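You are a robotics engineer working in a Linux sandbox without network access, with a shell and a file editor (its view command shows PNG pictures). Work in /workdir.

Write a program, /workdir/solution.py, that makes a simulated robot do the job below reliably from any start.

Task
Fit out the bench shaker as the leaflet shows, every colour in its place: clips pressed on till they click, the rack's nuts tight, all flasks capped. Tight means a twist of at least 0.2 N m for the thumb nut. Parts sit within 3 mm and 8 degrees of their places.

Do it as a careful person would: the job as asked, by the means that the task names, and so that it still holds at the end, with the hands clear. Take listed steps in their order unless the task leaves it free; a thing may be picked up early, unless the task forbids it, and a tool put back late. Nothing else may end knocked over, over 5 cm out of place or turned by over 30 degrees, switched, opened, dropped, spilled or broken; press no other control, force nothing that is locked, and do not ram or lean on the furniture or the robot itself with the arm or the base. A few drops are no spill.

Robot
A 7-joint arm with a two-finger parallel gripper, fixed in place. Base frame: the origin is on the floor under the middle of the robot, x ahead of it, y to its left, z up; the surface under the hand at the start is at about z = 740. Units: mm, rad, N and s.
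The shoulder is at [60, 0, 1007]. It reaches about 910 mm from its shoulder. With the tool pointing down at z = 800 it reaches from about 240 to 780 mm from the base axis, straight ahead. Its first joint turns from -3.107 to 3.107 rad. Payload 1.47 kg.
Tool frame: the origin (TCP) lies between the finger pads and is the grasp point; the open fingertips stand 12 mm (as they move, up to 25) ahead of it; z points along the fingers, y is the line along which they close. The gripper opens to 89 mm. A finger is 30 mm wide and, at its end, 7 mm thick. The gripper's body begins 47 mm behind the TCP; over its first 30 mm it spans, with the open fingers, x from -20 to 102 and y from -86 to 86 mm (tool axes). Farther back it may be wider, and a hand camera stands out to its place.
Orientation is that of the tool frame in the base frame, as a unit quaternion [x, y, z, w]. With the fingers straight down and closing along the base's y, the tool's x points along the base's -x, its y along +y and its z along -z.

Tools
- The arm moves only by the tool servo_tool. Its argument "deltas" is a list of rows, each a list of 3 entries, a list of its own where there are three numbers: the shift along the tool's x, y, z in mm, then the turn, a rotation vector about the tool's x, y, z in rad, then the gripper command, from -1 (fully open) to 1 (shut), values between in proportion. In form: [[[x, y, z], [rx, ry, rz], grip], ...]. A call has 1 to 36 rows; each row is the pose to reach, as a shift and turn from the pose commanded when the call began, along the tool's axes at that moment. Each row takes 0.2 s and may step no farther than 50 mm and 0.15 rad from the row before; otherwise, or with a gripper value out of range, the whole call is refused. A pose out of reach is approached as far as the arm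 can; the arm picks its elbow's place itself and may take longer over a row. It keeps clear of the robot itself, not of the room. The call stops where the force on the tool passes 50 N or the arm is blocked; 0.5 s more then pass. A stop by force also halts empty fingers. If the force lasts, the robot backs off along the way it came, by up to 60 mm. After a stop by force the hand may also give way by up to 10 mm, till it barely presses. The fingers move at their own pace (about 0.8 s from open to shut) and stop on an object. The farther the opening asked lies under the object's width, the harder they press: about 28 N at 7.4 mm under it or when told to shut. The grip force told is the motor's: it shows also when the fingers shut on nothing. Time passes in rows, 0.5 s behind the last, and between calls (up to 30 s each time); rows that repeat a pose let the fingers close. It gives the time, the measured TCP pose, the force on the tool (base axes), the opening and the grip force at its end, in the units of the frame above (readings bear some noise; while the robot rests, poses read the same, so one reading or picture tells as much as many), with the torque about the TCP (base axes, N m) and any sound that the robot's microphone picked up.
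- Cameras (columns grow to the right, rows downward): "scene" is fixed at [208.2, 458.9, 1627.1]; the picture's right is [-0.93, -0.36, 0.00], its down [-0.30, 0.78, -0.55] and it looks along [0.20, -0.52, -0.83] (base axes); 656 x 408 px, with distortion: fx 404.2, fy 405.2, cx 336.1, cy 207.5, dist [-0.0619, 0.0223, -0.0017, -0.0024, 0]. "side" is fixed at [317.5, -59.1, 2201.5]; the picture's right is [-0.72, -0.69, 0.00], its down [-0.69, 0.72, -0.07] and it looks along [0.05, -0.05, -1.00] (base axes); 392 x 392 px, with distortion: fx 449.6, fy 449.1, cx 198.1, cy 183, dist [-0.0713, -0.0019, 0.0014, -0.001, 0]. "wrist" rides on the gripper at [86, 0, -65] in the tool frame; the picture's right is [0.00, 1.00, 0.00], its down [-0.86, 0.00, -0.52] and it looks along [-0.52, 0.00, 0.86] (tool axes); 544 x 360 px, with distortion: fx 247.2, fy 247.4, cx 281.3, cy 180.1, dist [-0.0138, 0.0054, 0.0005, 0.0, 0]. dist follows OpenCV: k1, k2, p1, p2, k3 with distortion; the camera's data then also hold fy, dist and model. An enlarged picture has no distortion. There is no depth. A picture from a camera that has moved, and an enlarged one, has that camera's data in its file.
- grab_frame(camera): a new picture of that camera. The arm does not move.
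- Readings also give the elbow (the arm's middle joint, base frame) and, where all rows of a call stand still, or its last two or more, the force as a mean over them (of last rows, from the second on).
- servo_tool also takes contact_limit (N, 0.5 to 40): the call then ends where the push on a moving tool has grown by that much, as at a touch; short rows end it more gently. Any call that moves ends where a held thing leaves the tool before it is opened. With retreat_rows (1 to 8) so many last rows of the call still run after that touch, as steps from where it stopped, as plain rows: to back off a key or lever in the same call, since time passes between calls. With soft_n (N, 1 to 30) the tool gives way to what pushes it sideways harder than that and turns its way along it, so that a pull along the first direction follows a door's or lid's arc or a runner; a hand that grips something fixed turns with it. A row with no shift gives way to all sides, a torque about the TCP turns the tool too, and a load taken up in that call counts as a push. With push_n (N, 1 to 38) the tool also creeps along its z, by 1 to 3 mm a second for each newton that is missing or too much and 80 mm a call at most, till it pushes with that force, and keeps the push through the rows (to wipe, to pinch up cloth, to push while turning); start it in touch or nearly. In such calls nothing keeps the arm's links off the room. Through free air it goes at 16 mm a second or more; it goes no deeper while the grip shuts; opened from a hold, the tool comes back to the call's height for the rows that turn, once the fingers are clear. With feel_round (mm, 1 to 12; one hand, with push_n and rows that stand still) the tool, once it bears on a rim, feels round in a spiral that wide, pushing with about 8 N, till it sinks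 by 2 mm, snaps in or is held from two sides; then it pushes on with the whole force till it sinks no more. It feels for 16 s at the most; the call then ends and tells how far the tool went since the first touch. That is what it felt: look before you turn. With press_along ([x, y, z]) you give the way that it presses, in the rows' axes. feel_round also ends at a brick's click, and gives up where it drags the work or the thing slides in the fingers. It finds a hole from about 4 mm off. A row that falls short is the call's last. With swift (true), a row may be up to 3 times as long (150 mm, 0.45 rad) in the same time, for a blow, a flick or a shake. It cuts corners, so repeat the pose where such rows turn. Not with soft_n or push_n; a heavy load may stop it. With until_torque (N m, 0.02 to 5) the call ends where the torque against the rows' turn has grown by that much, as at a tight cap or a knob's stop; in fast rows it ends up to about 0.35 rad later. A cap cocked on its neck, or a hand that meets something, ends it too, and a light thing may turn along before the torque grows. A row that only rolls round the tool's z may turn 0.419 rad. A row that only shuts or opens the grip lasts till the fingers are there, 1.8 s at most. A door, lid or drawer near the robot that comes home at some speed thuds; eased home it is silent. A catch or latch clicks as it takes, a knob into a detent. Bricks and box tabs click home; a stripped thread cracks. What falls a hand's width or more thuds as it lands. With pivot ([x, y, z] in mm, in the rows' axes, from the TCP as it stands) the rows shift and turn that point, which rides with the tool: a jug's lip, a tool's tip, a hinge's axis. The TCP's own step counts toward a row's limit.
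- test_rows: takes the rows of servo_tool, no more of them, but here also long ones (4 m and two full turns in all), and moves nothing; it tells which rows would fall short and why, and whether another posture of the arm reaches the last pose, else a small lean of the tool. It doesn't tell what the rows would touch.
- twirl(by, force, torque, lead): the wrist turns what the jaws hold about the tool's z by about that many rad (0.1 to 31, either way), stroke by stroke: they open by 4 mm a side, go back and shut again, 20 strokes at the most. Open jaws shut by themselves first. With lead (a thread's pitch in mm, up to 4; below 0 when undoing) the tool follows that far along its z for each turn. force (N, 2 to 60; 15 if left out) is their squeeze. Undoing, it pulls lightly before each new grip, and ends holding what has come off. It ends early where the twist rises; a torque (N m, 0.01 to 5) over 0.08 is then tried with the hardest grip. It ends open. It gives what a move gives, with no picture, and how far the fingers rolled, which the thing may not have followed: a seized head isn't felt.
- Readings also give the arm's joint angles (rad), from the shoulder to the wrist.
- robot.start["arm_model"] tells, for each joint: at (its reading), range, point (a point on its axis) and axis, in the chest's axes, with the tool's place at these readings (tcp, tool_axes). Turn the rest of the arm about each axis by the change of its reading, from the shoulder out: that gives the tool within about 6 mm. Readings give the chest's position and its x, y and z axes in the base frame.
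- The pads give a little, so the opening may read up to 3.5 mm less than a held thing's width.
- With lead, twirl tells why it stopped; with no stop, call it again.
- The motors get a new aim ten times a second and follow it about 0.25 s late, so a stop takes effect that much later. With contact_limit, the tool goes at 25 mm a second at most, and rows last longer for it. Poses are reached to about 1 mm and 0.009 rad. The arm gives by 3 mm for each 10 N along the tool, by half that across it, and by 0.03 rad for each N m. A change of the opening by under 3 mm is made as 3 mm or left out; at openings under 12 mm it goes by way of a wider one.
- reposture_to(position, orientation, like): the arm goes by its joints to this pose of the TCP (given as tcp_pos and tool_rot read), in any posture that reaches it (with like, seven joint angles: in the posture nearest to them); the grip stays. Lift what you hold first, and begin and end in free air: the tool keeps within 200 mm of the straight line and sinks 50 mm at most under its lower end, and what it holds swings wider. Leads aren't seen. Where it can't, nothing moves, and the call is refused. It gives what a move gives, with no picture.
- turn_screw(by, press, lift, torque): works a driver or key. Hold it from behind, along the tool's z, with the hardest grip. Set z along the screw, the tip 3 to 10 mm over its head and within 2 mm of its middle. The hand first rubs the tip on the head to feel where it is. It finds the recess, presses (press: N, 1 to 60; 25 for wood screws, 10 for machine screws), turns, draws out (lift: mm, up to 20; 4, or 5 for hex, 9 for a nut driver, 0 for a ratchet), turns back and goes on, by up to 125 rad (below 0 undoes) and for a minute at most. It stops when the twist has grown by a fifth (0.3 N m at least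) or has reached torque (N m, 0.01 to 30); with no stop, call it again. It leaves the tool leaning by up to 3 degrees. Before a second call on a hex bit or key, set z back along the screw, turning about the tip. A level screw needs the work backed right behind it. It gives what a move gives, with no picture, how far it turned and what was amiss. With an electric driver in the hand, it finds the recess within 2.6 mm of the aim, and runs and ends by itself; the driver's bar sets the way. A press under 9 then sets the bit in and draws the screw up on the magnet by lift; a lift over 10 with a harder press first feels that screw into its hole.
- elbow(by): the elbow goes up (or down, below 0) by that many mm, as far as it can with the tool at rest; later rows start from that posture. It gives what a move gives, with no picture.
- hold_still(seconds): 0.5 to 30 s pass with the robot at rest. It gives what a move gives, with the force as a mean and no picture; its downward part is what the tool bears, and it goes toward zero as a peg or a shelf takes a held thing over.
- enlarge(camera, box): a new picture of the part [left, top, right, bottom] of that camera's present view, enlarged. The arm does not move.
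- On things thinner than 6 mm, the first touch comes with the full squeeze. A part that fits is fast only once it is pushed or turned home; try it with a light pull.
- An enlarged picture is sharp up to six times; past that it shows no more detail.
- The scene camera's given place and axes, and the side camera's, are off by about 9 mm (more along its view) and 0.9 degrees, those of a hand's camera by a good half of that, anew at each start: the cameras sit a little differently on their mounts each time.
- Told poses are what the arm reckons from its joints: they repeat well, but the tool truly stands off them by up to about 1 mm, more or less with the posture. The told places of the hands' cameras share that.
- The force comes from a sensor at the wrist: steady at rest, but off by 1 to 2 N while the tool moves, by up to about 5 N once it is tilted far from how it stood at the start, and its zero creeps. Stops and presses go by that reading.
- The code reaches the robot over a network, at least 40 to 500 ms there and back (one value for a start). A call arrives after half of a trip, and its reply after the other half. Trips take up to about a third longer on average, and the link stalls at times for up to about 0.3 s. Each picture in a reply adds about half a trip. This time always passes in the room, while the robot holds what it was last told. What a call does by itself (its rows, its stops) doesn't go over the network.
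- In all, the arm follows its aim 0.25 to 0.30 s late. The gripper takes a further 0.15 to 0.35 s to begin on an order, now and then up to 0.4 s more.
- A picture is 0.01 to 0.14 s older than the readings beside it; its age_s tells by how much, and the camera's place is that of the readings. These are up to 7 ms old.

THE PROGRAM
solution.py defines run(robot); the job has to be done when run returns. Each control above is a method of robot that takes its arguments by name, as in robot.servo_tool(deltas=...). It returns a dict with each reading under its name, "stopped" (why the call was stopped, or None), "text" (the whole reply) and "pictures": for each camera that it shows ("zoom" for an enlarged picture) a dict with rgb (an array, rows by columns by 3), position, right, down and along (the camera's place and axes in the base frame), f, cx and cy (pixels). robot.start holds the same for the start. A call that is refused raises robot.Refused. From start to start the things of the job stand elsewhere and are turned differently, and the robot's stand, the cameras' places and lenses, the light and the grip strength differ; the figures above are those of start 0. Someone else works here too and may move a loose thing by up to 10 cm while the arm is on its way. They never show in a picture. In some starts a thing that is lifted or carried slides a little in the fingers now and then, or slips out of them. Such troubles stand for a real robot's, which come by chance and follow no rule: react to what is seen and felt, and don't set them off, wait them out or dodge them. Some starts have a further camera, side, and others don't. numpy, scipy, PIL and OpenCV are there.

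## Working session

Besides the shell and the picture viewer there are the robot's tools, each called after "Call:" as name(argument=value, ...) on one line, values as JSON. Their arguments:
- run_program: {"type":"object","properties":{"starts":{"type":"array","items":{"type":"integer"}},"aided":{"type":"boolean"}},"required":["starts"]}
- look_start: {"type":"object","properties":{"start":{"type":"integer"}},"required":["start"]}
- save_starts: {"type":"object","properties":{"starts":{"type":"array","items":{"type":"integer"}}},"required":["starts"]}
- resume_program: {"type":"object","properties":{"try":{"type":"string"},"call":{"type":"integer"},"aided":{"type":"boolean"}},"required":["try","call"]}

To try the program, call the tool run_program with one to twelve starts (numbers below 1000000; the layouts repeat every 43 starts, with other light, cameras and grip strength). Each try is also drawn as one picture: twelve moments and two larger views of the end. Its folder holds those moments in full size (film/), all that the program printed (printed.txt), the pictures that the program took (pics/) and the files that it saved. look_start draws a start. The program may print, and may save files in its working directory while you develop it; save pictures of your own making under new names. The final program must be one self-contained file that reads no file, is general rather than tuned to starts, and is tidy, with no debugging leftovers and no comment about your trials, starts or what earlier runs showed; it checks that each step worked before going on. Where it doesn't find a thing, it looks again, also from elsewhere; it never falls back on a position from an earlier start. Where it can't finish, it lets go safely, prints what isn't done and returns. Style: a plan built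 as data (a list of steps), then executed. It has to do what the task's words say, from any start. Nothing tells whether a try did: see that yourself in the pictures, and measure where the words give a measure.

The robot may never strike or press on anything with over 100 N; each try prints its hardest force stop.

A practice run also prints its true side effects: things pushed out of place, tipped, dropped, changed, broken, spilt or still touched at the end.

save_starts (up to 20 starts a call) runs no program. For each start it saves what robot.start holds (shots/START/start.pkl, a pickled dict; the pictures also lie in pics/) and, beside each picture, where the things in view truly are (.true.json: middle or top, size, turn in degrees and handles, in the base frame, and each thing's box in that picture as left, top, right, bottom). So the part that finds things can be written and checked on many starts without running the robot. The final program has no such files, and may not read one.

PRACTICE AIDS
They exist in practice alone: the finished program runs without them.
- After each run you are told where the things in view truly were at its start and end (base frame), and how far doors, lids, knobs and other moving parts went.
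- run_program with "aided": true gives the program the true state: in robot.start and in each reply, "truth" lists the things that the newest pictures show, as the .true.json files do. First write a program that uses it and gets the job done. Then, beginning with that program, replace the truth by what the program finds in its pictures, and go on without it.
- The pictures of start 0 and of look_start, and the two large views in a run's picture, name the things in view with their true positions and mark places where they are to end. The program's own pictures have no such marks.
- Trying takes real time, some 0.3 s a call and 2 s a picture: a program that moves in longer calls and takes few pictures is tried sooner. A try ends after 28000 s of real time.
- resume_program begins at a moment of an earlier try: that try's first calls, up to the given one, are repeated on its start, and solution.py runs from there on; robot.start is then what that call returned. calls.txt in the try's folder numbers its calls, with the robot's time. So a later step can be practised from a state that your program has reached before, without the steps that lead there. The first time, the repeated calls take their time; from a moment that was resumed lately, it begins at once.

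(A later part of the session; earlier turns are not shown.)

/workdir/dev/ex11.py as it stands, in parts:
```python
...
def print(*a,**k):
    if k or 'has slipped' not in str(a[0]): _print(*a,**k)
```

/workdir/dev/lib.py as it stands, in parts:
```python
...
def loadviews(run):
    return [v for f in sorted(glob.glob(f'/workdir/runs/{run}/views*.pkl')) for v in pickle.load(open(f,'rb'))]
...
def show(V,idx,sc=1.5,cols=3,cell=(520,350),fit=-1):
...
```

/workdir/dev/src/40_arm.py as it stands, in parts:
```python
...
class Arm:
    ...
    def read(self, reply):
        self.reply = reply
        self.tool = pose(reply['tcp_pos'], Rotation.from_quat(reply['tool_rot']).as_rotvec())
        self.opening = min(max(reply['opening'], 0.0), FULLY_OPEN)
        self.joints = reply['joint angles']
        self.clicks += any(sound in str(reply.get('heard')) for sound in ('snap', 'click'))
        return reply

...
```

```bash
cd /workdir && cat dev/src/55_moves.py
```

```text
# ------------------------------------------------------------------ choosing how to hold

HOVER = 55.0                        # how far off a part the hand stops to look
JAW_ROOM = 13.0                     # how much wider than a part the fingers open
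# Where on the pads a part is pinched: off their middle, from their end, and what that costs in firmness.
PAD_SPOTS = [(0, 13, 0), (0, 10, 0.7), (0, 7, 2), (-6, 6, 4), (6, 6, 4), (-9, 5, 7), (9, 5, 7)]
# For the fingertips, the hand and the wrist: the least room, ample room, and how little a lack of it counts.
CLEARANCES = [(1.2, 7, 3), (2, 14, 8), (2, 25, 40)]


@dataclass(eq=False)
class Grasp:
    """A grip, with the tool's pose in the part's frame."""
    grip: Grip
    tool: np.ndarray
    cost: float = 0.0


@dataclass
class Stand:
    """A pose of the tool at a part, and one a little way off from which it is approached."""
    cost: float = np.inf
    tool: np.ndarray = None
    hover: np.ndarray = None
    opening: float = 0.0


@dataclass
class Move:
    cost: float = np.inf
    grasp: Grasp = None
    start: Stand = None
    end: Stand = None

    @property
    def place(self):
        """The part's pose at the end."""
        return self.end.tool @ inv(self.grasp.tool)


def cheapest(options):
    return min(options, key=lambda option: option.cost)


@lru_cache(maxsize=None)
def grasps_of(shape, firm=True):
    """The firm grasps, or the others, in which the hand touches the part with the pads alone."""
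    part, grasps = Solids([(np.eye(4), shape.solids)]), []
    grips = [grip for grip in HANDLING[shape].grips if grip.firm == firm]
    for grip, lean, (across, bite, cost) in itertools.product(grips, range(180, -180, -5 if firm else -15), PAD_SPOTS):
        tool = grip.frame @ tool_pose((0, 0, 0), 0, deg(lean)) @ shift(across, 0, bite - tip_ahead(grip.width))
        if all(part.distance(carry(tool, points)) > 0.8 for points in hand_skin(round(grip.width + 3))):
            grasps.append(Grasp(grip, tool, grip.cost + cost))
    return tuple(grasps)


@lru_cache(maxsize=None)
def turns_of(shape):
    """The turns that leave a shape unchanged."""
    return np.array([spin(angle) for angle in np.arange(0, 6.28, shape.period or deg(15))])


def backed_off(tools, distance):
    """The poses moved as straight up as they can be with the fingers staying on either side of a part."""
    up = (0, 0, 1) - tools[..., :3, 1] * tools[..., 2:3, 1]
    moved = tools.copy()
    moved[..., :3, 3] += distance * up / norm(up, axis=-1, keepdims=True).clip(1e-6)
    return moved


def cramp_cost(clearances):
    """How short of room the hand is with these clearances of its parts; infinite if it may touch something."""
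    cost = 0.0
    for clear, (least, ample, leniency) in zip(clearances, CLEARANCES):
        cost = cost + np.where(clear < least, np.inf, np.maximum(ample - clear, 0) ** 2 / leniency)
        if np.isinf(cost).all():
            break
    return cost


@lru_cache(maxsize=64)
def least_costs(shape, grasps, up, on_ground):
    """What a stand costs at least with each grasp, for a part in whose frame `up` is the vertical."""
    verticals = (np.r_[up, -(shape.skin @ up).min()] @ turns_of(shape)) @ np.array([one.tool for one in grasps])
    costs = tilt_cost(np.arccos(np.clip(-verticals[..., 2], -1, 1)))
    for cost, vertical, grasp in zip(costs, verticals, grasps * on_ground):
        cost += cramp_cost((points @ vertical[:, :3].T).min(0) + vertical[:, 3]
                           for points in hand_skin(round(grasp.grip.width + JAW_ROOM)))
    return costs.min(1)


class Chooser:
    """Finds the handiest way to take a part to its seat, given the room that there is."""

    def __init__(self, bench, part, seat):
        self.bench, self.arm, self.part, self.seat = bench, bench.arm, part, seat
        self.room = bench.room(part)
        self.twist = self.arm.bearings(self.arm.tool)[3]
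        self.known = {}

    def stand(self, tools, opening, taking=False):
        """The handiest of the tool's poses; one for taking a part may also be approached along the fingers."""
        best = Stand()
        for hovers, extra in [(backed_off(tools, HOVER), 0), (tools @ shift(z=-HOVER), 6)][:1 + taking]:
            strains = extra + (self.arm.strain(tools, self.twist) + self.arm.strain(hovers, self.twist)) / 2
            strains -= 0 if taking else 8 * tools[:, 2, 0].clip(None, 0)        # a camera that hangs low sees little
            for k in np.argsort(strains):
                cramp = 0.0
                for share in (0, 0.5, 1):
                    if strains[k] + cramp < best.cost:
                        cramp = max(cramp, cramp_cost(self.room(tools[k] + share * (hovers[k] - tools[k]), opening)))
                if strains[k] + cramp < best.cost:
                    best = Stand(strains[k] + cramp, tools[k], hovers[k], opening)
        return best

    def stand_at(self, place, grasp, taking):
        """The handiest stand for a grasp on the part in a pose; the fingers open less far where room is short."""
        key = place.tobytes(), grasp, taking, self.twist
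            tools = place @ turns_of(self.part.shape) @ grasp.tool
            stands = [self.stand(tools, grasp.grip.width + JAW_ROOM / 2, taking)]
            stands[0].cost += 8
            if stands[0].cost < np.inf:
                stands.append(self.stand(tools, grasp.grip.width + JAW_ROOM, taking))
            self.known[key] = cheapest(stands)

    def direct(self, start, end, grasps, limit=np.inf):
        """The best move from one pose of the part to another; with no start, of the part that is held."""
        ends = [(place, taking, place is not self.part.pose and place is not self.seat)
                for place, taking in ((start, True), (end, False)) if place is not None]
        ends.sort(key=lambda one: one[2])
        least = [least_costs(self.part.shape, grasps, tuple(place[2, :3].round(3)), spare) for place, _, spare in ends]
        bounds, best = sum(least) + [grasp.cost for grasp in grasps], Move(limit)
        for k in itertools.takewhile(lambda k: bounds[k] < best.cost, np.argsort(bounds, kind='stable')):
            cost, stands = bounds[k], {}
            for (place, taking, _), costs in zip(ends, least):
                if cost < best.cost:
                    stands[taking] = self.stand_at(place, grasps[k], taking)
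                    cost += stands[taking].cost - costs[k]
            if cost < best.cost:
                best = Move(cost, grasps[k], stands.get(True), stands[False])
        return best if best.grasp else Move()

    def spare_places(self):
        """Poses in which the part can be laid down on free ground, each with the pose in which it comes to rest."""
        bench, shape = self.bench, self.part.shape
        relief, handling = bench.relief(self.part), HANDLING[shape]
        spots = [carry(floor.pose, (x, y, 0)) for floor in (bench.shaker, *bench.trays)
                 for x in range(-140, 141, 10) for y in range(-130, 131, 10)]
        spots = np.array(spots)
        cells, radius = relief.cells(spots), min(norm(shape.corners - shape.middle, axis=1).max(), 45)
        even = ((relief.highest(radius)[cells] < spots[:, 2] + 1.5) & (relief.lowest(radius + 10)[cells] > spots[:, 2] - 1.5))
        around = relief.highest(12)[relief.cells(spots[:, None] + grid((100, 20), (100, 20), 0, 0, 0, 0)[:, :3])]
        drawback = (around - spots[:, 2:]).clip(0).mean(1) + norm(spots - self.part.middle, axis=1) / 30
        chosen = []
        for spot in spots[even][np.argsort(drawback[even])]:
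            if len(chosen) < 4 and all(norm(spot - other) > 70 for other in chosen):
                chosen.append(spot)

        def laid(spot, azimuth, tilt):
            attitude = spin(azimuth) @ tip(deg(tilt)) @ spin(handling.lying_turn) @ pose(-shape.middle)
            return pose(spot - (0, 0, carry(attitude, shape.skin)[:, 2].min())) @ attitude

        ground = relief.highest(4)
        for spot, (tilt, rest) in itertools.product(chosen, handling.stances):
            for azimuth in np.arange(0, 6.28 if tilt % 180 else shape.period + 0.01, deg(30)):
                place = laid(spot, azimuth, tilt)
                points = carry(place, shape.skin)
                if (ground[relief.cells(points)] < points[:, 2] + 1.5).all():
                    yield place, laid(spot, azimuth, rest)
        for kind, place in bench.berths:
            taken = any(one is not self.part and norm(one.at - place[:3, 3]) < 10 for one in bench.stock(shape))
            if kind is shape and place[2, 3] < bench.shaker.at[2] - 20 and not taken:
                yield place, place

    def by_way_of_rest(self, start, grasps, limit=np.inf):
        """The best move to a spare place from where a new grip takes the part on to its seat."""
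        best = Move(limit)
        for place, rest in self.spare_places():
            extra = 10 + tilt_between(place, rest) / deg(3)
            move = self.direct(start, place, grasps, 0.93 * best.cost - extra)
            if move.grasp:
                move.cost += extra
                onward = self.direct(rest, self.seat, grasps_of(self.part.shape), 0.93 * best.cost - move.cost)
                move.cost += min(onward.cost, 200 + tilt_between(rest, self.seat) / deg(2))
                best = cheapest([best, move])
        return best if best.grasp else Move()

    def best_move(self):
        start, shape = self.part.pose, self.part.shape
        move = self.direct(start, self.seat, grasps_of(shape))
        for grasps, worth in ((grasps_of(shape), 50), (grasps_of(shape, firm=False), 80)):
            if grasps and move.cost > worth:
                move = cheapest([move, self.by_way_of_rest(start, grasps, move.cost)])
        return move

    def choose(self, held=None):
        """The best move toward the seat that the robot can follow; with `held`, one to lay that grasp's load aside."""
        arm, part = self.arm, self.part
        for _ in range(10):
            self.twist, self.known = arm.bearings(arm.tool)[3], {}
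            move = self.by_way_of_rest(None, (held,)) if held else self.best_move()
            if move.grasp is None:
                break
            there = [] if held else arm.way(self.bench.high_way(move.start.hover), 60.0, 0.3) + [move.start.tool]
            self.twist = arm.bearings(there[-1])[3] if there else self.twist
            move.end = self.stand_at(move.place, move.grasp, False)
            onward = (move.start.hover if there else arm.tool, move.end.hover, move.end.tool)
            corners = [arm.bearings(one) for one in onward]
            note('move', part, 'cost', round(move.cost, 1), 'lean', np.degrees(np.arctan2(move.grasp.tool[2, 0], -move.grasp.tool[2, 2])).round(), 'gcost', move.grasp.cost, 'firm' * move.grasp.grip.firm, 'jaw', move.start and round(move.start.opening - move.grasp.grip.width), 'from', np.degrees(corners[0][3:]).round(), 'to', np.degrees(corners[2][3:]).round(), 'place', (inv(self.bench.shaker.pose) @ move.place)[:3, 3], 'tilt', np.degrees(tilt_between(move.place, np.eye(4))).round())
            if arm.can_follow(there + arm.way(corners, 40.0, 0.2)):
                return move
            arm.out_of_reach.append(move.end.tool if held or arm.can_follow(there) else move.start.tool)
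        raise Trouble(f'the hand finds no way to move the {part}')
```

```bash
cd /workdir && cat dev/src/60_job.py dev/src/90_run.py; cat dev/lib.py; cat dev/ex11.py; cat dev/t9.py; cat dev/t11.py
```

```text
# ------------------------------------------------------------------ the job

SET_DOWN = 8.0                      # the push with which a part is set down
PRESSES = (24, 32, 38)              # the pushes that are tried on a clip, one after the other
NUT_TORQUE = 0.32
NUT_PITCH = 1.25
ATTEMPTS = 7


@dataclass(eq=False)
class Step:
    action: str                     # a method of Fitter
    shape: Shape
    seat: np.ndarray                # the part's place, in the shaker's frame
    colour: str = ''
    after: 'Step' = None            # the step that it builds on
    part: Thing = None
    clicked: bool = False
    done: bool = False

    def __str__(self):
        return ' '.join(filter(None, (self.action, 'the', self.colour, self.shape.name)))


def make_plan(tube_colours, flask_colours):
    """The leaflet's steps in their order; each row is filled from the end that is farther from its tray."""
    rack_line = THREADED_STUDS[0][0]
    rack = Step('mount', RACK, shift(rack_line) @ spin(np.pi / 2))
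    plan, clips = [rack], []
    for stud in THREADED_STUDS[::-1]:
        nut = Step('mount', NUT, shift(*stud, 13.0), after=rack)
        plan += [nut, Step('tighten', NUT, shift(*stud, 6.2), after=nut)]
    for stud in SNAP_STUDS:
        clips.append(Step('mount', CLIP, shift(*stud, 2.0)))
        plan += [clips[-1], Step('press', CLIP, shift(*stud), after=clips[-1])]
    tubes = [Step('mount', TUBE, shift(rack_line, y, 5.5), colour, rack) for y, colour in zip(SOCKETS, tube_colours)]
    flasks = [Step('mount', FLASK, clip.seat @ shift(z=6.0), colour, clip) for clip, colour in zip(clips, flask_colours)]
    caps = [Step('mount', CAP, flask.seat @ shift(z=58.5), flask.colour, flask) for flask in flasks]
    return plan + tubes[::-1] + flasks + caps[::-1]


class Fitter:
    """Carries out the steps."""

    def __init__(self, robot):
        self.bench = Bench(robot)
        self.arm = self.bench.arm

    def prepare(self):
        """Finds the shaker, reads the leaflet and finds the parts; returns the plan."""
        bench = self.bench
        bench.shaker = bench.find_shaker()
        bench.calibrate_camera()
        plan = make_plan(*bench.read_leaflet())
        bench.berths = [(step.shape, self.seat_of(step)) for step in plan if step.action == 'mount']
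        bench.take_stock()
        note('cal', bench.shaker.at, np.degrees(yaw_of(bench.shaker.pose)).round(2), self.arm.mount_error[:3, 3], turn_of(self.arm.mount_error) * 1000)
        note([(str(p), round(p.quality, 2)) for p in bench.parts], len(bench.parts))
        return plan

    def seat_of(self, step):
        return self.bench.shaker.pose @ step.seat

    # -- picking and placing

    def loose_part(self, step):
        """The part for a step: of the right kind and colour, not mounted yet, and the nearest to its seat."""
        bench, seat = self.bench, self.seat_of(step)[:3, 3]
        loose = [part for part in bench.stock(step.shape) if part.colour == step.colour and part not in bench.shaker.riders]
        part = min(loose, key=lambda one: norm(one.at - seat), default=None) or bench.hunt(step.shape, step.colour, seat)
        if part is None:
            raise Trouble('it is not to be found')
        return part

    def approach(self, part, move):
        """Sets the open fingers round the part, looking on the way whether it is still there."""
        bench, arm, expected = self.bench, self.arm, part.pose
        tool, hover = inv(expected) @ move.start.tool, inv(expected) @ move.start.hover
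        arm.grip(move.start.opening)
        bench.travel(move.start.hover)
        seen = bench.sight(part, 8.0)
        note('hover', part, 'q', round(part.quality, 2), 'off', (inv(expected) @ part.pose)[:3, 3], truth_off(part))
        if not seen:
            bench.find_again(part)
        if not seen or norm(part.at - expected[:3, 3]) > 4:
            raise Trouble(f'the {part} is not where it was')
        expected = part.pose
        arm.go(expected @ hover)
        arm.go(expected @ tool, 4.5, contact_limit=5)
        seen = bench.sight(part, 4.0)
        miss = norm((inv(part.pose @ tool) @ arm.tool)[:3, 3])
        note('low', part, 'q', round(part.quality, 2), 'off', (inv(expected) @ part.pose)[:3, 3], 'tool off', (inv(part.pose @ tool) @ arm.tool)[:3, 3])
        if not seen or miss > 3.5:
            arm.go(expected @ hover)
            bench.find_again(part, close_by=True)
            raise Trouble(f'the fingers have not got round the {part}')

    def pick(self, part, move):
        bench, arm, grasp = self.bench, self.arm, move.grasp
        self.approach(part, move)
        arm.grip(0)
        note('grip', arm.opening, arm.reply['finger_force'], arm.reply['contact_force'])
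        way_out = (move.start.hover - move.start.tool)[:3, 3]
        if not -3.5 < grasp.grip.width - arm.opening < (4.5 if grasp.grip.firm else 16):
            arm.grip(move.start.opening)
            arm.go(pose(way_out) @ arm.tool, 10.0)
            bench.find_again(part, close_by=True)
            raise Trouble(f'the fingers have not closed on the {part} as they should')
        turn = min(turns_of(part.shape), key=lambda one: norm(turn_of(inv(part.pose @ one @ grasp.tool) @ arm.tool)))
        off = ((inv(arm.tool) @ part.pose @ turn - inv(grasp.tool)) @ grasp.grip.frame)[:3, 3]
        bench.load, bench.hold, bench.held_width = part, pose(off * (1, 0, 1)) @ inv(grasp.tool), arm.opening
        if way_out[2] < 0.99 * HOVER:
            arm.go(pose(0.7 * way_out) @ arm.tool, 5.0, contact_limit=15)
            bench.check_load()

    def let_go(self, opening):
        arm = self.arm
        arm.grip(opening)
        self.bench.load = None
        arm.go(backed_off(arm.tool, HOVER), 10.0)

    def put(self, move):
        """Brings the load to the end of a move, sets it down there and lets go."""
        bench, arm, part = self.bench, self.arm, self.bench.load
        place = inv(bench.shaker.pose) @ move.place
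        fits = any(kind is part.shape and norm((bench.shaker.pose @ place - berth)[:3, 3]) < 5 for kind, berth in bench.berths)
        entry = HANDLING[part.shape].entry * fits

        def goal(height):
            return above(bench.shaker.pose @ place @ inv(bench.hold), height)

        bench.bring(goal(entry + 12))
        for _ in range(3):
            for _ in range(3):
                bench.sight_load()
                if fits and place[2, 3] > -1:
                    bench.sight_shaker(place)
                miss = inv(bench.shaker.pose @ place) @ arm.tool @ bench.hold
                note('off', miss[:3, 3])
                arm.go(goal(entry + 6), 4.5, contact_limit=4)
                bench.check_load()
                if norm(miss[:2, 3]) < 1 or not fits:
                    break
            arm.lower(goal(0), SET_DOWN)
            bench.check_load()
            short = arm.tool[2, 3] - goal(0)[2, 3]
            note('down', (arm.tool - goal(0))[:3, 3], arm.reply['contact_force'], arm.reply['moment'])
            if short < 4 or not fits:
                part.move(bench.shaker.pose @ place)
                self.let_go(max(move.end.opening, arm.opening + 5))
                return
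            arm.go(goal(entry + 12), 5.0)
            bench.check_load()
        raise Trouble(f'the {part} does not go down into its place')

    def confirm(self, part, step):
        """Looks whether a part under the hand sits at a step's seat; if so, it counts as mounted there."""
        bench, seat = self.bench, self.seat_of(step)
        seen = bench.sight(part, 4.0)
        note('placed', part, 'q', round(part.quality, 2), 'off', (inv(seat) @ part.pose)[:3, 3], truth_off(part))
        if not seen or norm(part.at - seat[:3, 3]) > 2.5:
            part = bench.find_again(part, close_by=True)
        if part is None or not sits_at(part, seat):
            raise Trouble('it does not sit in its place')
        self.attach(part, step)

    def attach(self, part, step):
        step.part = part
        if part not in self.bench.shaker.riders:
            self.bench.shaker.riders.append(part)

    def reach_over(self, part, height, opening):
        """Brings the upright hand over a mounted part and looks; returns the tool's pose for the fingertips at that height."""
        bench, arm = self.bench, self.arm
        arm.grip(opening)
        at, chooser = part.at + (0, 0, height + tip_ahead(opening)), Chooser(bench, part, part.pose)
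        for lean in range(0, 7):
            tools = np.array([tool_pose(at, yaw_of(part.pose @ turn), deg(lean)) for turn in turns_of(part.shape)])
            stand = chooser.stand(tools, opening)
            if stand.cost < np.inf:
                break
        else:
            raise Trouble(f'the hand cannot get at the {part}')
        expected = part.pose
        bench.travel(above(stand.tool, 35))
        seen = bench.sight(part, 3.0)
        note('over', part, 'lean', lean, 'q', round(part.quality, 2), 'off', (inv(expected) @ part.pose)[:3, 3])
        if not seen:
            raise Trouble(f'the {part} is not in its place')
        return part.pose @ inv(expected) @ stand.tool

    # -- the steps

    def mount(self, step):
        """Takes a part to its seat; one that lies badly is first laid down for a better grip."""
        bench, arm = self.bench, self.arm
        for _ in range(4):
            part, seat = self.loose_part(step), self.seat_of(step)
            if sits_at(part, seat):
                return self.attach(part, step)
            bench.straighten()
            move = Chooser(bench, part, seat).choose()
            self.pick(part, move)
            clicks = arm.clicks
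            self.put(move)
            if sits_at(part, seat):
                step.clicked = arm.clicks > clicks
                return self.confirm(part, step)
            bench.find_again(part, close_by=True)
        raise Trouble('it does not come to lie so that it can be gripped for its place')

    def tighten(self, step):
        arm, nut, opening = self.arm, step.after.part, HANDLING[NUT].grips[0].width + JAW_ROOM
        arm.go(self.reach_over(nut, 30, opening), 4.0, contact_limit=5)
        for _ in range(6):
            reply = arm.read(arm.robot.twirl(by=25, force=15, torque=NUT_TORQUE, lead=NUT_PITCH))
            if tight := 'torque asked for' in reply['text']:
                break
        arm.grip(opening)
        arm.go(above(arm.tool, HOVER), 10.0)
        if not tight:
            raise Trouble('the twist has not risen as far as it should')
        nut.move(self.seat_of(step))
        self.confirm(nut, step)

    def press(self, step):
        arm, clip = self.arm, step.after.part
        if not step.after.clicked:
            tool = self.reach_over(clip, 7.5, 0)
            clicks = arm.clicks
            arm.go(above(tool, 6), 8.0, contact_limit=5)
            arm.lower(tool, 4)
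            note('touch', arm.tool[:3, 3] - tool[:3, 3])
            for force in PRESSES:
                if arm.clicks == clicks:
                    arm.follow([arm.tool] * 10, push_n=force, soft_n=4)
                    note('pressed', arm.tool[:3, 3] - tool[:3, 3], arm.reply['contact_force'])
            arm.go(above(arm.tool, 20), 4.0)
            arm.go(above(tool, HOVER))
            note('risen', arm.tool[:3, 3] - tool[:3, 3], arm.reply['contact_force'])
            if arm.clicks == clicks:
                raise Trouble('it has not clicked')
        clip.move(clip.pose @ shift(z=self.seat_of(step)[2, 3] - clip.at[2]))

    # -- carrying on

    def recover(self):
        """After a trouble: gets the hand empty and clear, and finds what it has lost or laid aside."""
        bench, arm, part = self.bench, self.arm, self.bench.load
        if part is None:
            return
        arm.follow([arm.tool] * 3)
        part.move(arm.tool @ bench.hold)
        note('LOST' if arm.opening < 5 else 'ASIDE', part, part.at)
        if arm.opening > 5:
            self.lay_aside()
        lost, bench.load = bench.load, None
        if lost:
            arm.go(above(arm.tool, HOVER), 10.0, contact_limit=10)
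            arm.grip(FULLY_OPEN)
        bench.find_again(part, close_by=not lost)

    def lay_aside(self):
        """Sets the load down on free ground or, failing that, on what is under it."""
        bench, arm, part = self.bench, self.arm, self.bench.load
        bench.held_width = arm.opening
        held = Grasp(Grip(np.eye(4), arm.opening), inv(bench.hold))
        seat = next(place for kind, place in bench.berths if kind is part.shape)
        try:
            self.put(Chooser(bench, part, seat).choose(held))
        except Trouble:
            if arm.opening > 5:
                arm.go(above(arm.tool, -200), 3.0, contact_limit=4)
                part.move(arm.tool @ bench.hold)
                self.let_go(arm.opening + JAW_ROOM / 2)

    def carry_out(self, step):
        for _ in range(ATTEMPTS):
            note('=====', step)
            try:
                self.recover()
                getattr(self, step.action)(step)
                step.done = True
                return
            except (Trouble, self.arm.robot.Refused) as trouble:
                note('TROUBLE', trouble)
                print(f'{step}: {trouble}')
                with suppress(Trouble, self.arm.robot.Refused):
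                    self.recover()
            finally:
                self.arm.out_of_reach.clear()

    def review(self, plan):
        """Looks over the platform; a step whose part has left its place counts as not done."""
        bench = self.bench
        views = bench.survey(bench.shaker.at + (0, 0, 65), (65, 140, 40), (100, 180, 260), 25, 250)
        refine(bench.shaker, views, bench.obstacles(bench.shaker, *bench.shaker.riders), [1.5, 1.5, 0.1, 0, 0, 0.003])
        for step in reversed(plan):
            if step.done and step.shape in (TUBE, FLASK, CAP):
                part, seat = step.part, self.seat_of(step)
                refine(part, views, bench.obstacles(part), [1.5, 1.5, 1, 0, 0, 0])
                note('review', part, round(part.quality, 2), (inv(seat) @ part.pose)[:3, 3], truth_off(part))
                if part.quality < HANDLING[part.shape].least_quality or not sits_at(part, seat):
                    part = bench.find_again(part, close_by=True)
                    step.done = part is not None and sits_at(part, seat)
                    if step.done:
                        self.attach(part, step)

    def execute(self, plan):
        """Takes the steps in their order, and goes over those again that do not hold at the end."""
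        left = plan
        for _ in range(3):
            self.bench.vain_hunts.clear()
            for step in left:
                if step.after is None or step.after.done:
                    self.carry_out(step)
            self.review(plan)
            before, left = left, [step for step in plan if not step.done]
            if left in ([], before):
                break

    def withdraw(self):
        """Leaves the hand empty, open and well above the bench."""
        bench, arm = self.bench, self.arm
        self.recover()
        azimuth, _, _, twist = arm.bearings(arm.tool)[:4]
        bench.travel(arm.pose_at(np.array([azimuth, 400, bench.top.at[2] + CLEAR_HEIGHT, twist, 0, 0, 0])))
        arm.grip(FULLY_OPEN)


def run(robot):
    fitter, plan = Fitter(robot), []
    try:
        plan = fitter.prepare()
        fitter.execute(plan)
    except (Trouble, robot.Refused) as trouble:
        print(f'stopped: {trouble}')
    with suppress(Trouble, robot.Refused):
        fitter.withdraw()
    left = ', '.join(str(step) for step in plan if not step.done) if plan else 'the whole job'
    print(f'not done: {left}' if left else 'the shaker is fitted out')
import os; os.environ["OPENBLAS_NUM_THREADS"]="1"
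import glob,pickle,sys,numpy as np,cv2,time
np.set_printoptions(suppress=True,linewidth=200,precision=3)
exec(''.join(open(f).read() for f in sorted(glob.glob('/workdir/dev/src/*.py'))),globals())
TOLD=pose((86.4,-.58,-64.4)); TOLD[:3,:3]=np.array([[0,1,0],[-.8564,0,-.5163],[-.5163,0,.8564]]).T
def oldview(p,err=np.eye(4),opening=88.8):
    p=dict(p)
    if p.get('dist') is not None:
        K=np.array([[p['f'],0,p['cx']],[0,p['fy'],p['cy']],[0,0,1]]); K2=K.copy(); K2[1,1]=p['f']
        m=cv2.initUndistortRectifyMap(K,np.array(p['dist']),None,K2,p['rgb'].shape[1::-1],cv2.CV_32FC1)
        p['rgb']=cv2.remap(p['rgb'],*m,cv2.INTER_CUBIC,None,cv2.BORDER_REPLICATE)
    v=View(p,np.eye(4),p.get('opening',opening),np.eye(4)); v.tool=v.camera@inv(TOLD); v.hand=(v.tool,v.hand[1]); v.camera=v.camera@err; v.tag=p.get('tag','')
    return v
def overlay(view,things,obstacles=(),sc=2,gam=.7,crop=None,text=''):
    im=(255*(view.rgb[:,:,::-1].clip(0,255)/255)**gam).astype(np.uint8)
    im=cv2.resize(im,None,fx=sc,fy=sc,interpolation=cv2.INTER_CUBIC)
    allp=[]
    for t in things:
        e=visible_edges(t,view,[o for o in obstacles if o[0] is not t.pose])
        if not len(e): continue
        px=(view.project(carry(t.pose,e))+.5)*sc-.5; allp.append(px.reshape(-1,2))
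        for q in px[:,2]: cv2.circle(im,tuple((q*16).round().astype(int).tolist()),14,(0,0,255) if t.shape.name not in('cap','flask') else (255,0,255),-1,cv2.LINE_AA,4)
    if crop and allp:
        a=np.concatenate(allp); lo=(a.min(0)-crop).clip(0).astype(int); hi=(a.max(0)+crop).astype(int); im=im[lo[1]:hi[1],lo[0]:hi[0]]
    if view.camera[2,1]>0: im=im[::-1,::-1]
    im=im.copy(); cv2.putText(im,text,(3,14),0,.5,(0,255,255),1)
    return im
def mont(ims,cols,f='/tmp/a.png',cell=None):
    if cell: ims=[cv2.resize(i,None,fx=min(cell[0]/i.shape[1],cell[1]/i.shape[0]),fy=min(cell[0]/i.shape[1],cell[1]/i.shape[0]),interpolation=cv2.INTER_AREA) for i in ims]
    h=max(i.shape[0] for i in ims); w=max(i.shape[1] for i in ims)
    M=np.zeros(((len(ims)+cols-1)//cols*h,cols*w,3),np.uint8)
    for k,i in enumerate(ims): M[k//cols*h:k//cols*h+i.shape[0],k%cols*w:k%cols*w+i.shape[1]]=i
    cv2.imwrite(f,M)

SHAPES={s.name:s for s in (SHAKER,RACK,NUT,CLIP,TUBE,FLASK,CAP,DRAWING,TRAY,CUP,PEG)}
def note(*a): print(*a)
def truth_off(p): return ''
def truth_of(p): return ''
def loadviews(run):
    return [v for f in sorted(glob.glob(f'/workdir/runs/{run}/views*.pkl')) for v in pickle.load(open(f,'rb'))]
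def mkview(d):
    p=dict(d['pic'],rgb=cv2.imdecode(d['pic']['rgb'],1))
    return View(p,d['tool'],d['opening'],d['err'])
def mkthings(d):
    T=[Thing(SHAPES[n],p,c) for n,c,p,_,_ in d['things']]
    for t,x in zip(T,d['things']):
        if x[4]: T[0].riders.append(t)
    return T
def mkfitter(d):
    f=Fitter.__new__(Fitter); b=Bench.__new__(Bench); a=Arm.__new__(Arm)
    a.shoulder=np.array([60,0,1007.]); a.tool=d['tool']; a.opening=d['opening']; a.mount=TOLD; a.mount_error=d['err']
    az=np.arctan2(a.tool[1,3],a.tool[0,3]-60); a.joints=[0]*6+[np.pi-(yaw_of(a.tool)-az)%(2*np.pi)]; a.out_of_reach=[]; a.can_follow=lambda p: True
    T=mkthings(d); b.arm=a; b.shaker,b.drawing,b.parts=T[0],T[1],[t for t in T if t.shape in HANDLING]; b.trays=[t for t in T if t.shape is TRAY]; b.holders=[t for t in T if t.shape in (CUP,PEG)]; b.top=Thing(BENCH,T[0].pose@shift(z=-BENCH_DEPTH)); b.vain_hunts=[]; b.dark_grey=d.get('grey',np.array([75.,73,70])); b.berths=[(s.shape,T[0].pose@s.seat) for s in make_plan(TUBE_COLOURS,FLASK_COLOURS) if s.action=='mount']+[(TUBE if t.shape is CUP else NUT,t.pose) for t in b.holders]; b.hold=d['hold']; b.load=next((t for t,x in zip(T,d['things']) if x[3]),None)
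    f.bench,f.arm=b,a
    return f
def show(V,idx,sc=1.5,cols=3,cell=(520,350),fit=-1):
    ims=[]
    for i in idx:
        d=V[i]; v=mkview(d); T=mkthings(d); th=[]; tx=f"{i} {d['by']}"
        if d['fits'] and fit is not None:
            n,c,p,q,r=d['fits'][fit]; t=Thing(SHAPES[n],p,c); t.riders=[Thing(SHAPES[a],b) for a,b in r]; th=[t]; tx+=f' q{q:.2f}'
            obs=[o.body for o in T if not any(o.shape is x.shape and norm(o.at-x.at)<12 for x in [t,*t.riders])]
        ims.append(overlay(v,th,obs if th else [],sc=sc,text=tx))
    mont(ims,cols,cell=cell)

# lets go of parts at random moments of the carry, to exercise the recovery
DROPS={RACK:.3,NUT:.4,CLIP:.25,TUBE:.4,FLASK:.3,CAP:.65}
_bring=Bench.bring
def bring(self,goal):
    rng=STATE.setdefault('rng',np.random.default_rng(int(abs(self.shaker.at.sum())*1e4)))
    a=self.arm; key=str(self.load); n=STATE.setdefault('drops',{})
    if n.get(key,0)<(1 if self.load.colour or self.load.shape is RACK else 2) and rng.random()<DROPS[self.load.shape]:
        poses=self.low_way(goal,12); k=int(rng.uniform(.25,1)*len(poses))
        if a.follow(poses[:k+1],contact_limit=5):
            n[key]=n.get(key,0)+1; note('DROP',key,k,len(poses),(inv(self.shaker.pose)@a.tool@self.hold)[:3,3])
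            if self.load.shape in (TUBE,CAP,CLIP) and k>.25*len(poses):
                up=above(a.tool,14 if self.load.shape is not TUBE else 4); a.go(up,contact_limit=5); a.go(up@shift(z=12)@tip(deg({TUBE:15,CAP:48,CLIP:50}[self.load.shape]))@shift(z=-12),contact_limit=5)
            a.grip(self.held_width+8); a.follow([above(a.tool,15),above(a.tool,30)]); a.grip(0); self.hold=inv(a.tool)@above(a.tool,-30)@self.hold
        self.check_load()
    _bring(self,goal)
Bench.bring=bring
_hunt=Bench.hunt
def hunt(self,shape,colour,near):
    r=_hunt(self,shape,colour,near)
    if r is None: raise RuntimeError(f'NOT FOUND {colour} {shape.name}')
    return r
Bench.hunt=hunt
_print=print
def print(*a,**k):
    if k or 'has slipped' not in str(a[0]): _print(*a,**k)
exec(open('/workdir/dev/lib.py').read())
import re
def note(*a): print('    ',re.sub(r' +',' ',re.sub(r'(\d)\.\d*',r'\1',' '.join(map(str,a[2:])))))
cases=pickle.load(open('/tmp/cases.pkl','rb'))
for k,(run,i,name,mid,tilt,d) in enumerate(cases):
    if len(sys.argv)>1 and str(k) not in sys.argv[1:]: continue
    f=mkfitter(d); b=f.bench; b.load=None
    part=min((p for p in b.parts if str(p)==name),key=lambda p:norm(p.middle-mid))
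    steps=[s for s in make_plan(('white','orange','purple','pink','black'),FLASK_COLOURS) if s.action=='mount' and s.shape is part.shape and s.colour==part.colour and not any(o is not part and o.shape is s.shape and norm((o.at-f.seat_of(s)[:3,3])[:2])<5 for o in b.parts)]
    print(k,run,i,name,'tilt',tilt,carry(inv(b.shaker.pose),part.middle).round(),end=''); t=time.time()
    try: Chooser(b,part,f.seat_of(steps[0])).choose()
    except Trouble as e: print('  ',e)
    if time.time()-t>8: print('     t',round(time.time()-t))
exec(open('/workdir/dev/lib.py').read())
import re,ast
def note(*a): pass
# regression of fallen() on all recorded close inspections
for run in sys.argv[1:]:
    V=loadviews(run); out=[]
    for l in open(f'/workdir/runs/{run}/log.txt'):
        m=re.match(r'\[\d+ #\d+ v(\d+)\] fallen (.*)',l)
        if not m or V[int(m[1])]['by']!='survey/inspect': continue
        i=int(m[1]); old=ast.literal_eval(m[2]); idx=[k for k in range(i-3,i+1) if V[k]['by']=='survey/inspect']
        b=mkfitter(V[i]).bench; shape=SHAPES[old[0][0].split()[-1]]; t=time.time()
        F=b.fallen(shape,[mkview(V[k]) for k in idx],np.array(old[0][2])+(3,-2,0),24); p=F[0]; tl=np.degrees(tilt_between(p.pose,np.eye(4)))
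        other=next((x.quality for x in F if norm(x.middle-p.middle)>4 or tilt_between(x.pose,p.pose)>.3),0)
        d=norm(p.middle-old[0][2])
        out.append(f"{shape.name} {old[0][1]}>{p.quality:.2f}/{other:.2f}"+(f' v{i} d{d:.0f} t{old[0][3]}>{tl:.0f}' if d>1.6 or abs(tl-old[0][3])>2.5 else ''))
    print(run,' | '.join(out),'t',round(time.time()-t),flush=True)
```

```bash
cd /workdir && grep -n "TROUBLE\|DROP\|=====" runs/021_start62/log.txt | cut -c1-170 | head -70
```

```text
11:[110 #52 v17] ===== mount the rack
16:[145 #63 v19] DROP rack 32 113 [-82.39 347.01  48.8 ]
17:[149 #66 v19] TROUBLE the rack has slipped
22:[227 #93 v27] ===== mount the rack
44:[404 #151 v39] ===== mount the nut
49:[429 #162 v41] DROP nut 48 85 [-5.6  47.51 17.73]
50:[433 #165 v41] TROUBLE the nut has slipped
55:[499 #192 v49] ===== mount the nut
60:[528 #202 v51] DROP nut 11 45 [-19.87  15.76  18.2 ]
61:[531 #205 v51] TROUBLE the nut has slipped
66:[599 #232 v59] ===== mount the nut
77:[640 #251 v64] ===== tighten the nut
83:[814 #262 v66] ===== mount the nut
97:[849 #284 v73] ===== tighten the nut
103:[1020 #295 v75] ===== mount the clip
108:[1050 #307 v77] DROP clip 60 85 [-24.07   3.72  21.33]
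109:[1058 #312 v77] TROUBLE the clip has slipped
114:[1139 #339 v85] ===== mount the clip
127:[1205 #362 v90] ===== press the clip
134:[1221 #371 v91] ===== mount the clip
139:[1247 #382 v93] DROP clip 34 85 [ -45.66 -200.86    5.54]
140:[1255 #387 v93] TROUBLE the clip has slipped
145:[1337 #414 v101] ===== mount the clip
160:[1412 #439 v103] TROUBLE the clip cannot be carried to its place
178:[1577 #497 v116] ===== mount the clip
200:[1649 #529 v124] TROUBLE the clip does not go down into its place
209:[1693 #551 v129] ===== mount the clip
232:[1765 #584 v139] TROUBLE the clip does not go down into its place
241:[1810 #607 v144] ===== mount the clip
266:[1886 #643 v154] TROUBLE the clip does not go down into its place
275:[1930 #666 v159] ===== mount the clip
286:[1987 #685 v163] TROUBLE the clip has slipped
291:[2066 #712 v171] ===== mount the clip
313:[2143 #745 v179] TROUBLE the clip does not go down into its place
322:[2187 #768 v184] ===== mount the clip
350:[2262 #806 v196] TROUBLE the clip does not go down into its place
359:[2302 #827 v201] ===== mount the clip
379:[2371 #856 v209] TROUBLE the clip does not go down into its place
388:[2411 #877 v214] ===== mount the clip
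413:[2485 #912 v224] TROUBLE the clip does not go down into its place
422:[2525 #933 v229] ===== mount the clip
444:[2598 #965 v237] TROUBLE the clip does not go down into its place
453:[2638 #986 v242] ===== mount the clip
469:[2700 #1010 v248] TROUBLE the clip has slipped
474:[2782 #1037 v256] ===== mount the clip
494:[2854 #1066 v264] TROUBLE the clip does not go down into its place
503:[2894 #1087 v269] ===== mount the clip
525:[2966 #1119 v277] TROUBLE the clip does not go down into its place
534:[3006 #1140 v282] ===== mount the clip
559:[3080 #1175 v292] TROUBLE the clip does not go down into its place
568:[3120 #1196 v297] ===== mount the clip
580:[3200 #1226 v305] TROUBLE it does not sit in its place
581:[3200 #1226 v305] ===== mount the clip
593:[3278 #1255 v313] TROUBLE it does not sit in its place
594:[3278 #1255 v313] ===== mount the clip
606:[3352 #1284 v321] TROUBLE it does not sit in its place
607:[3352 #1284 v321] ===== mount the clip
619:[3430 #1313 v329] TROUBLE it does not sit in its place
620:[3430 #1313 v329] ===== mount the clip
632:[3503 #1342 v337] TROUBLE it does not sit in its place
633:[3503 #1342 v337] ===== mount the clip
645:[3579 #1371 v345] TROUBLE it does not sit in its place
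646:[3579 #1371 v345] ===== mount the black tube
662:[3688 #1409 v353] TROUBLE it does not sit in its place
663:[3688 #1409 v353] ===== mount the black tube
679:[3750 #1444 v361] TROUBLE it does not sit in its place
680:[3750 #1444 v361] ===== mount the black tube
694:[3811 #1476 v369] TROUBLE it does not sit in its place
695:[3811 #1476 v369] ===== mount the black tube
709:[3872 #1508 v377] TROUBLE it does not sit in its place
```

```bash
cd /workdir && sed -n '455,500p' runs/021_start65/log.txt | cut -c1-330
```

```text
[3304 #1140 v287] hover yellow cap q 0.78 off [-3.99 -3.45 -0.08] true-est [-0.6, 0.9, -0.7] tilt 0
[3304 #1140 v287] TROUBLE the yellow cap is not where it was
[3304 #1140 v287] ===== mount the yellow cap
[3304 #1140 v287] move yellow cap cost 7.7 lean -0.0 gcost 7.0 firm jaw 13 from [149.   0.   0.  -0.] to [157.   0.  -0.  -0.] place [-42.   39.   66.5] tilt 0.0
[3310 #1145 v288] hover yellow cap q 0.78 off [ 0.08  0.06 -0.14] true-est [-0.7, 0.8, -0.6] tilt 0
[3315 #1148 v289] low yellow cap q 0.78 off [-0.07 -0.22 -0.14] tool off [ 0.16 -0.32  0.01]
[3316 #1149 v289] grip 27.6 27.8 [-0.5, -0.3, 0.3]
[3326 #1151 v289] DROP yellow cap 32 69 [ 29.92 186.63   4.33]
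[3331 #1154 v289]     servo_tool {}  thud [412.5, 470.8, 865.6] F [-0.5, -1.4, -0.3] op 35.1 []
[3334 #1156 v289] TROUBLE the yellow cap has slipped
[3335 #1157 v289] LOST yellow cap [443.82 485.37 846.65]
[3367 #1172 v293] fallen [('yellow cap', 0.47, [388.0, 418.0, 765.0], 88), ('yellow cap', 0.4, [386.0, 419.0, 779.0], 75), ('yellow cap', 0.4, [364.0, 403.0, 754.0], 18), ('yellow cap', 0.37, [387.0, 419.0, 779.0], 106)]
[3405 #1184 v297] fallen [('yellow cap', 0.28, [392.0, 419.0, 772.0], 115), ('yellow cap', 0.28, [407.0, 420.0, 749.0], 84), ('yellow cap', 0.26, [382.0, 428.0, 773.0], 71), ('yellow cap', 0.25, [393.0, 420.0, 780.0], 106)]
[3439 #1196 v301] fallen [('yellow cap', 0.22, [361.0, 402.0, 757.0], 28), ('yellow cap', 0.22, [357.0, 396.0, 758.0], 70), ('yellow cap', 0.21, [363.0, 398.0, 752.0], 72), ('yellow cap', 0.2, [362.0, 403.0, 755.0], 165)]
[3473 #1208 v305] fallen [('yellow cap', 0.43, [385.0, 423.0, 785.0], 65), ('yellow cap', 0.4, [392.0, 419.0, 764.0], 33), ('yellow cap', 0.4, [387.0, 422.0, 782.0], 107), ('yellow cap', 0.38, [539.0, 444.0, 827.0], 87)]
[3511 #1220 v309] fallen [('yellow cap', 0.31, [361.0, 402.0, 756.0], 101), ('yellow cap', 0.3, [386.0, 431.0, 772.0], 72), ('yellow cap', 0.28, [363.0, 402.0, 757.0], 74), ('yellow cap', 0.25, [363.0, 402.0, 757.0], 14)]
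[3544 #1232 v313] fallen [('yellow cap', 0.28, [381.0, 430.0, 772.0], 74), ('yellow cap', 0.28, [409.0, 420.0, 748.0], 94), ('yellow cap', 0.26, [382.0, 432.0, 775.0], 73), ('yellow cap', 0.25, [394.0, 418.0, 774.0], 114)]
[3578 #1244 v317] fallen [('yellow cap', 0.48, [651.0, 329.0, 827.0], 104), ('yellow cap', 0.47, [652.0, 330.0, 829.0], 85), ('yellow cap', 0.46, [651.0, 329.0, 827.0], 103), ('yellow cap', 0.45, [601.0, 381.0, 830.0], 103)]
[3616 #1256 v321] fallen [('yellow cap', 0.39, [658.0, 322.0, 820.0], 86), ('yellow cap', 0.39, [657.0, 323.0, 820.0], 86), ('yellow cap', 0.37, [638.0, 348.0, 834.0], 85), ('yellow cap', 0.37, [648.0, 339.0, 834.0], 88)]
[3649 #1268 v325] fallen [('yellow cap', 0.49, [361.0, 404.0, 755.0], 15), ('yellow cap', 0.45, [361.0, 404.0, 754.0], 165), ('yellow cap', 0.44, [362.0, 403.0, 755.0], 9), ('yellow cap', 0.41, [368.0, 402.0, 759.0], 150)]
[3687 #1280 v329] fallen [('yellow cap', 0.37, [365.0, 405.0, 754.0], 89), ('yellow cap', 0.36, [366.0, 405.0, 759.0], 99), ('yellow cap', 0.26, [361.0, 402.0, 757.0], 11), ('yellow cap', 0.24, [363.0, 401.0, 757.0], 21)]
[3722 #1292 v333] fallen [('cap', 0.0, [361.0, 614.0, 759.0], 78), ('cap', 0.0, [367.0, 611.0, 755.0], 82), ('cap', 0.0, [354.0, 587.0, 788.0], 12), ('cap', 0.0, [371.0, 604.0, 758.0], 88)]
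[3757 #1304 v337] fallen [('yellow cap', 0.31, [515.0, 201.0, 811.0], 89), ('yellow cap', 0.31, [532.0, 185.0, 801.0], 89), ('yellow cap', 0.3, [513.0, 197.0, 807.0], 100), ('yellow cap', 0.28, [516.0, 201.0, 803.0], 90)]
[3796 #1316 v341] fallen [('yellow cap', 0.35, [84.0, 602.0, 754.0], 89), ('cap', 0.0, [103.0, 579.0, 750.0], 87), ('cap', 0.0, [127.0, 604.0, 752.0], 81), ('cap', 0.0, [59.0, 535.0, 754.0], 81)]
[3829 #1328 v345] fallen [('yellow cap', 0.29, [81.0, 603.0, 757.0], 95), ('yellow cap', 0.28, [92.0, 614.0, 754.0], 94), ('yellow cap', 0.26, [82.0, 604.0, 760.0], 81), ('yellow cap', 0.25, [92.0, 614.0, 756.0], 88)]
[3866 #1341 v349] fallen [('yellow cap', 0.37, [663.0, 316.0, 828.0], 93), ('cap', 0.0, [675.0, 215.0, 749.0], 81), ('cap', 0.0, [691.0, 231.0, 750.0], 80), ('cap', 0.0, [696.0, 235.0, 747.0], 87)]
[3901 #1353 v353] fallen [('yellow cap', 0.4, [638.0, 342.0, 822.0], 84), ('yellow cap', 0.37, [656.0, 332.0, 835.0], 88), ('yellow cap', 0.36, [656.0, 331.0, 835.0], 88), ('yellow cap', 0.36, [662.0, 319.0, 821.0], 85)]
[3933 #1365 v357] fallen [('yellow cap', 0.46, [523.0, 193.0, 797.0], 92), ('yellow cap', 0.46, [524.0, 192.0, 796.0], 95), ('yellow cap', 0.45, [543.0, 174.0, 796.0], 94), ('yellow cap', 0.4, [542.0, 173.0, 797.0], 101)]
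[3970 #1377 v361] fallen [('yellow cap', 0.27, [528.0, 199.0, 800.0], 82), ('yellow cap', 0.26, [507.0, 217.0, 809.0], 110), ('yellow cap', 0.24, [520.0, 198.0, 795.0], 91), ('yellow cap', 0.22, [509.0, 217.0, 804.0], 80)]
[4001 #1389 v365] fallen [('yellow cap', 0.25, [531.0, 198.0, 800.0], 108), ('yellow cap', 0.24, [542.0, 187.0, 830.0], 82), ('yellow cap', 0.24, [536.0, 192.0, 801.0], 109), ('yellow cap', 0.24, [540.0, 188.0, 831.0], 83)]
[4037 #1401 v369] fallen [('cap', 0.0, [889.0, 36.0, 753.0], 82), ('cap', 0.0, [881.0, 28.0, 751.0], 87), ('cap', 0.0, [878.0, 106.0, 751.0], 87), ('cap', 0.0, [892.0, 93.0, 753.0], 84)]
[4070 #1413 v373] fallen [('cap', 0.0, [676.0, -133.0, 760.0], 71), ('cap', 0.0, [799.0, -7.0, 753.0], 81), ('cap', 0.0, [766.0, -89.0, 756.0], 84), ('cap', 0.0, [799.0, -8.0, 757.0], 85)]
Traceback (most recent call last):
  File "solution.py", line 1871, in carry_out
    getattr(self, step.action)(step)
    ~~~~~~~~~~~~~~~~~~~~~~~~~~^^^^^^
  File "solution.py", line 1794, in mount
    self.put(move)
    ~~~~~~~~^^^^^^
  File "solution.py", line 1721, in put
    bench.bring(goal(entry + 12))
    ~~~~~~~~~~~^^^^^^^^^^^^^^^^^^
  File "solution.py", line 1992, in bring
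    self.check_load()
    ~~~~~~~~~~~~~~~^^
  File "solution.py", line 1123, in check_load
```

```bash
cd /workdir && cat > /tmp/v1.py <<'E'
exec(open('/workdir/dev/lib.py').read())
V=loadviews('021_start65')
for i in range(290,300):
    T=[t for t in (V[i]['truth'] or []) if 'yellow' in t['name'] and 'cap' in t['name']]
    print(i,V[i]['by'],[(t['centre'],t['tilt']) for t in T])
show(V,list(range(290,298))+[302,303,304,305],sc=1,cols=4,cell=(480,320),fit=None)
E
python3 /tmp/v1.py
```

```text
290 survey/hunt [([384.0, 417.0, 754.0], 90)]
291 survey/hunt [([384.0, 417.0, 754.0], 90)]
292 survey/hunt [([384.0, 417.0, 754.0], 90)]
293 survey/hunt [([384.0, 417.0, 754.0], 90)]
294 survey/inspect [([384.0, 417.0, 754.0], 90)]
295 survey/inspect [([384.0, 417.0, 754.0], 90)]
296 survey/inspect [([384.0, 417.0, 754.0], 90)]
297 survey/inspect [([384.0, 417.0, 754.0], 90)]
298 survey/inspect [([384.0, 417.0, 754.0], 90)]
299 survey/inspect [([384.0, 417.0, 754.0], 90)]
```

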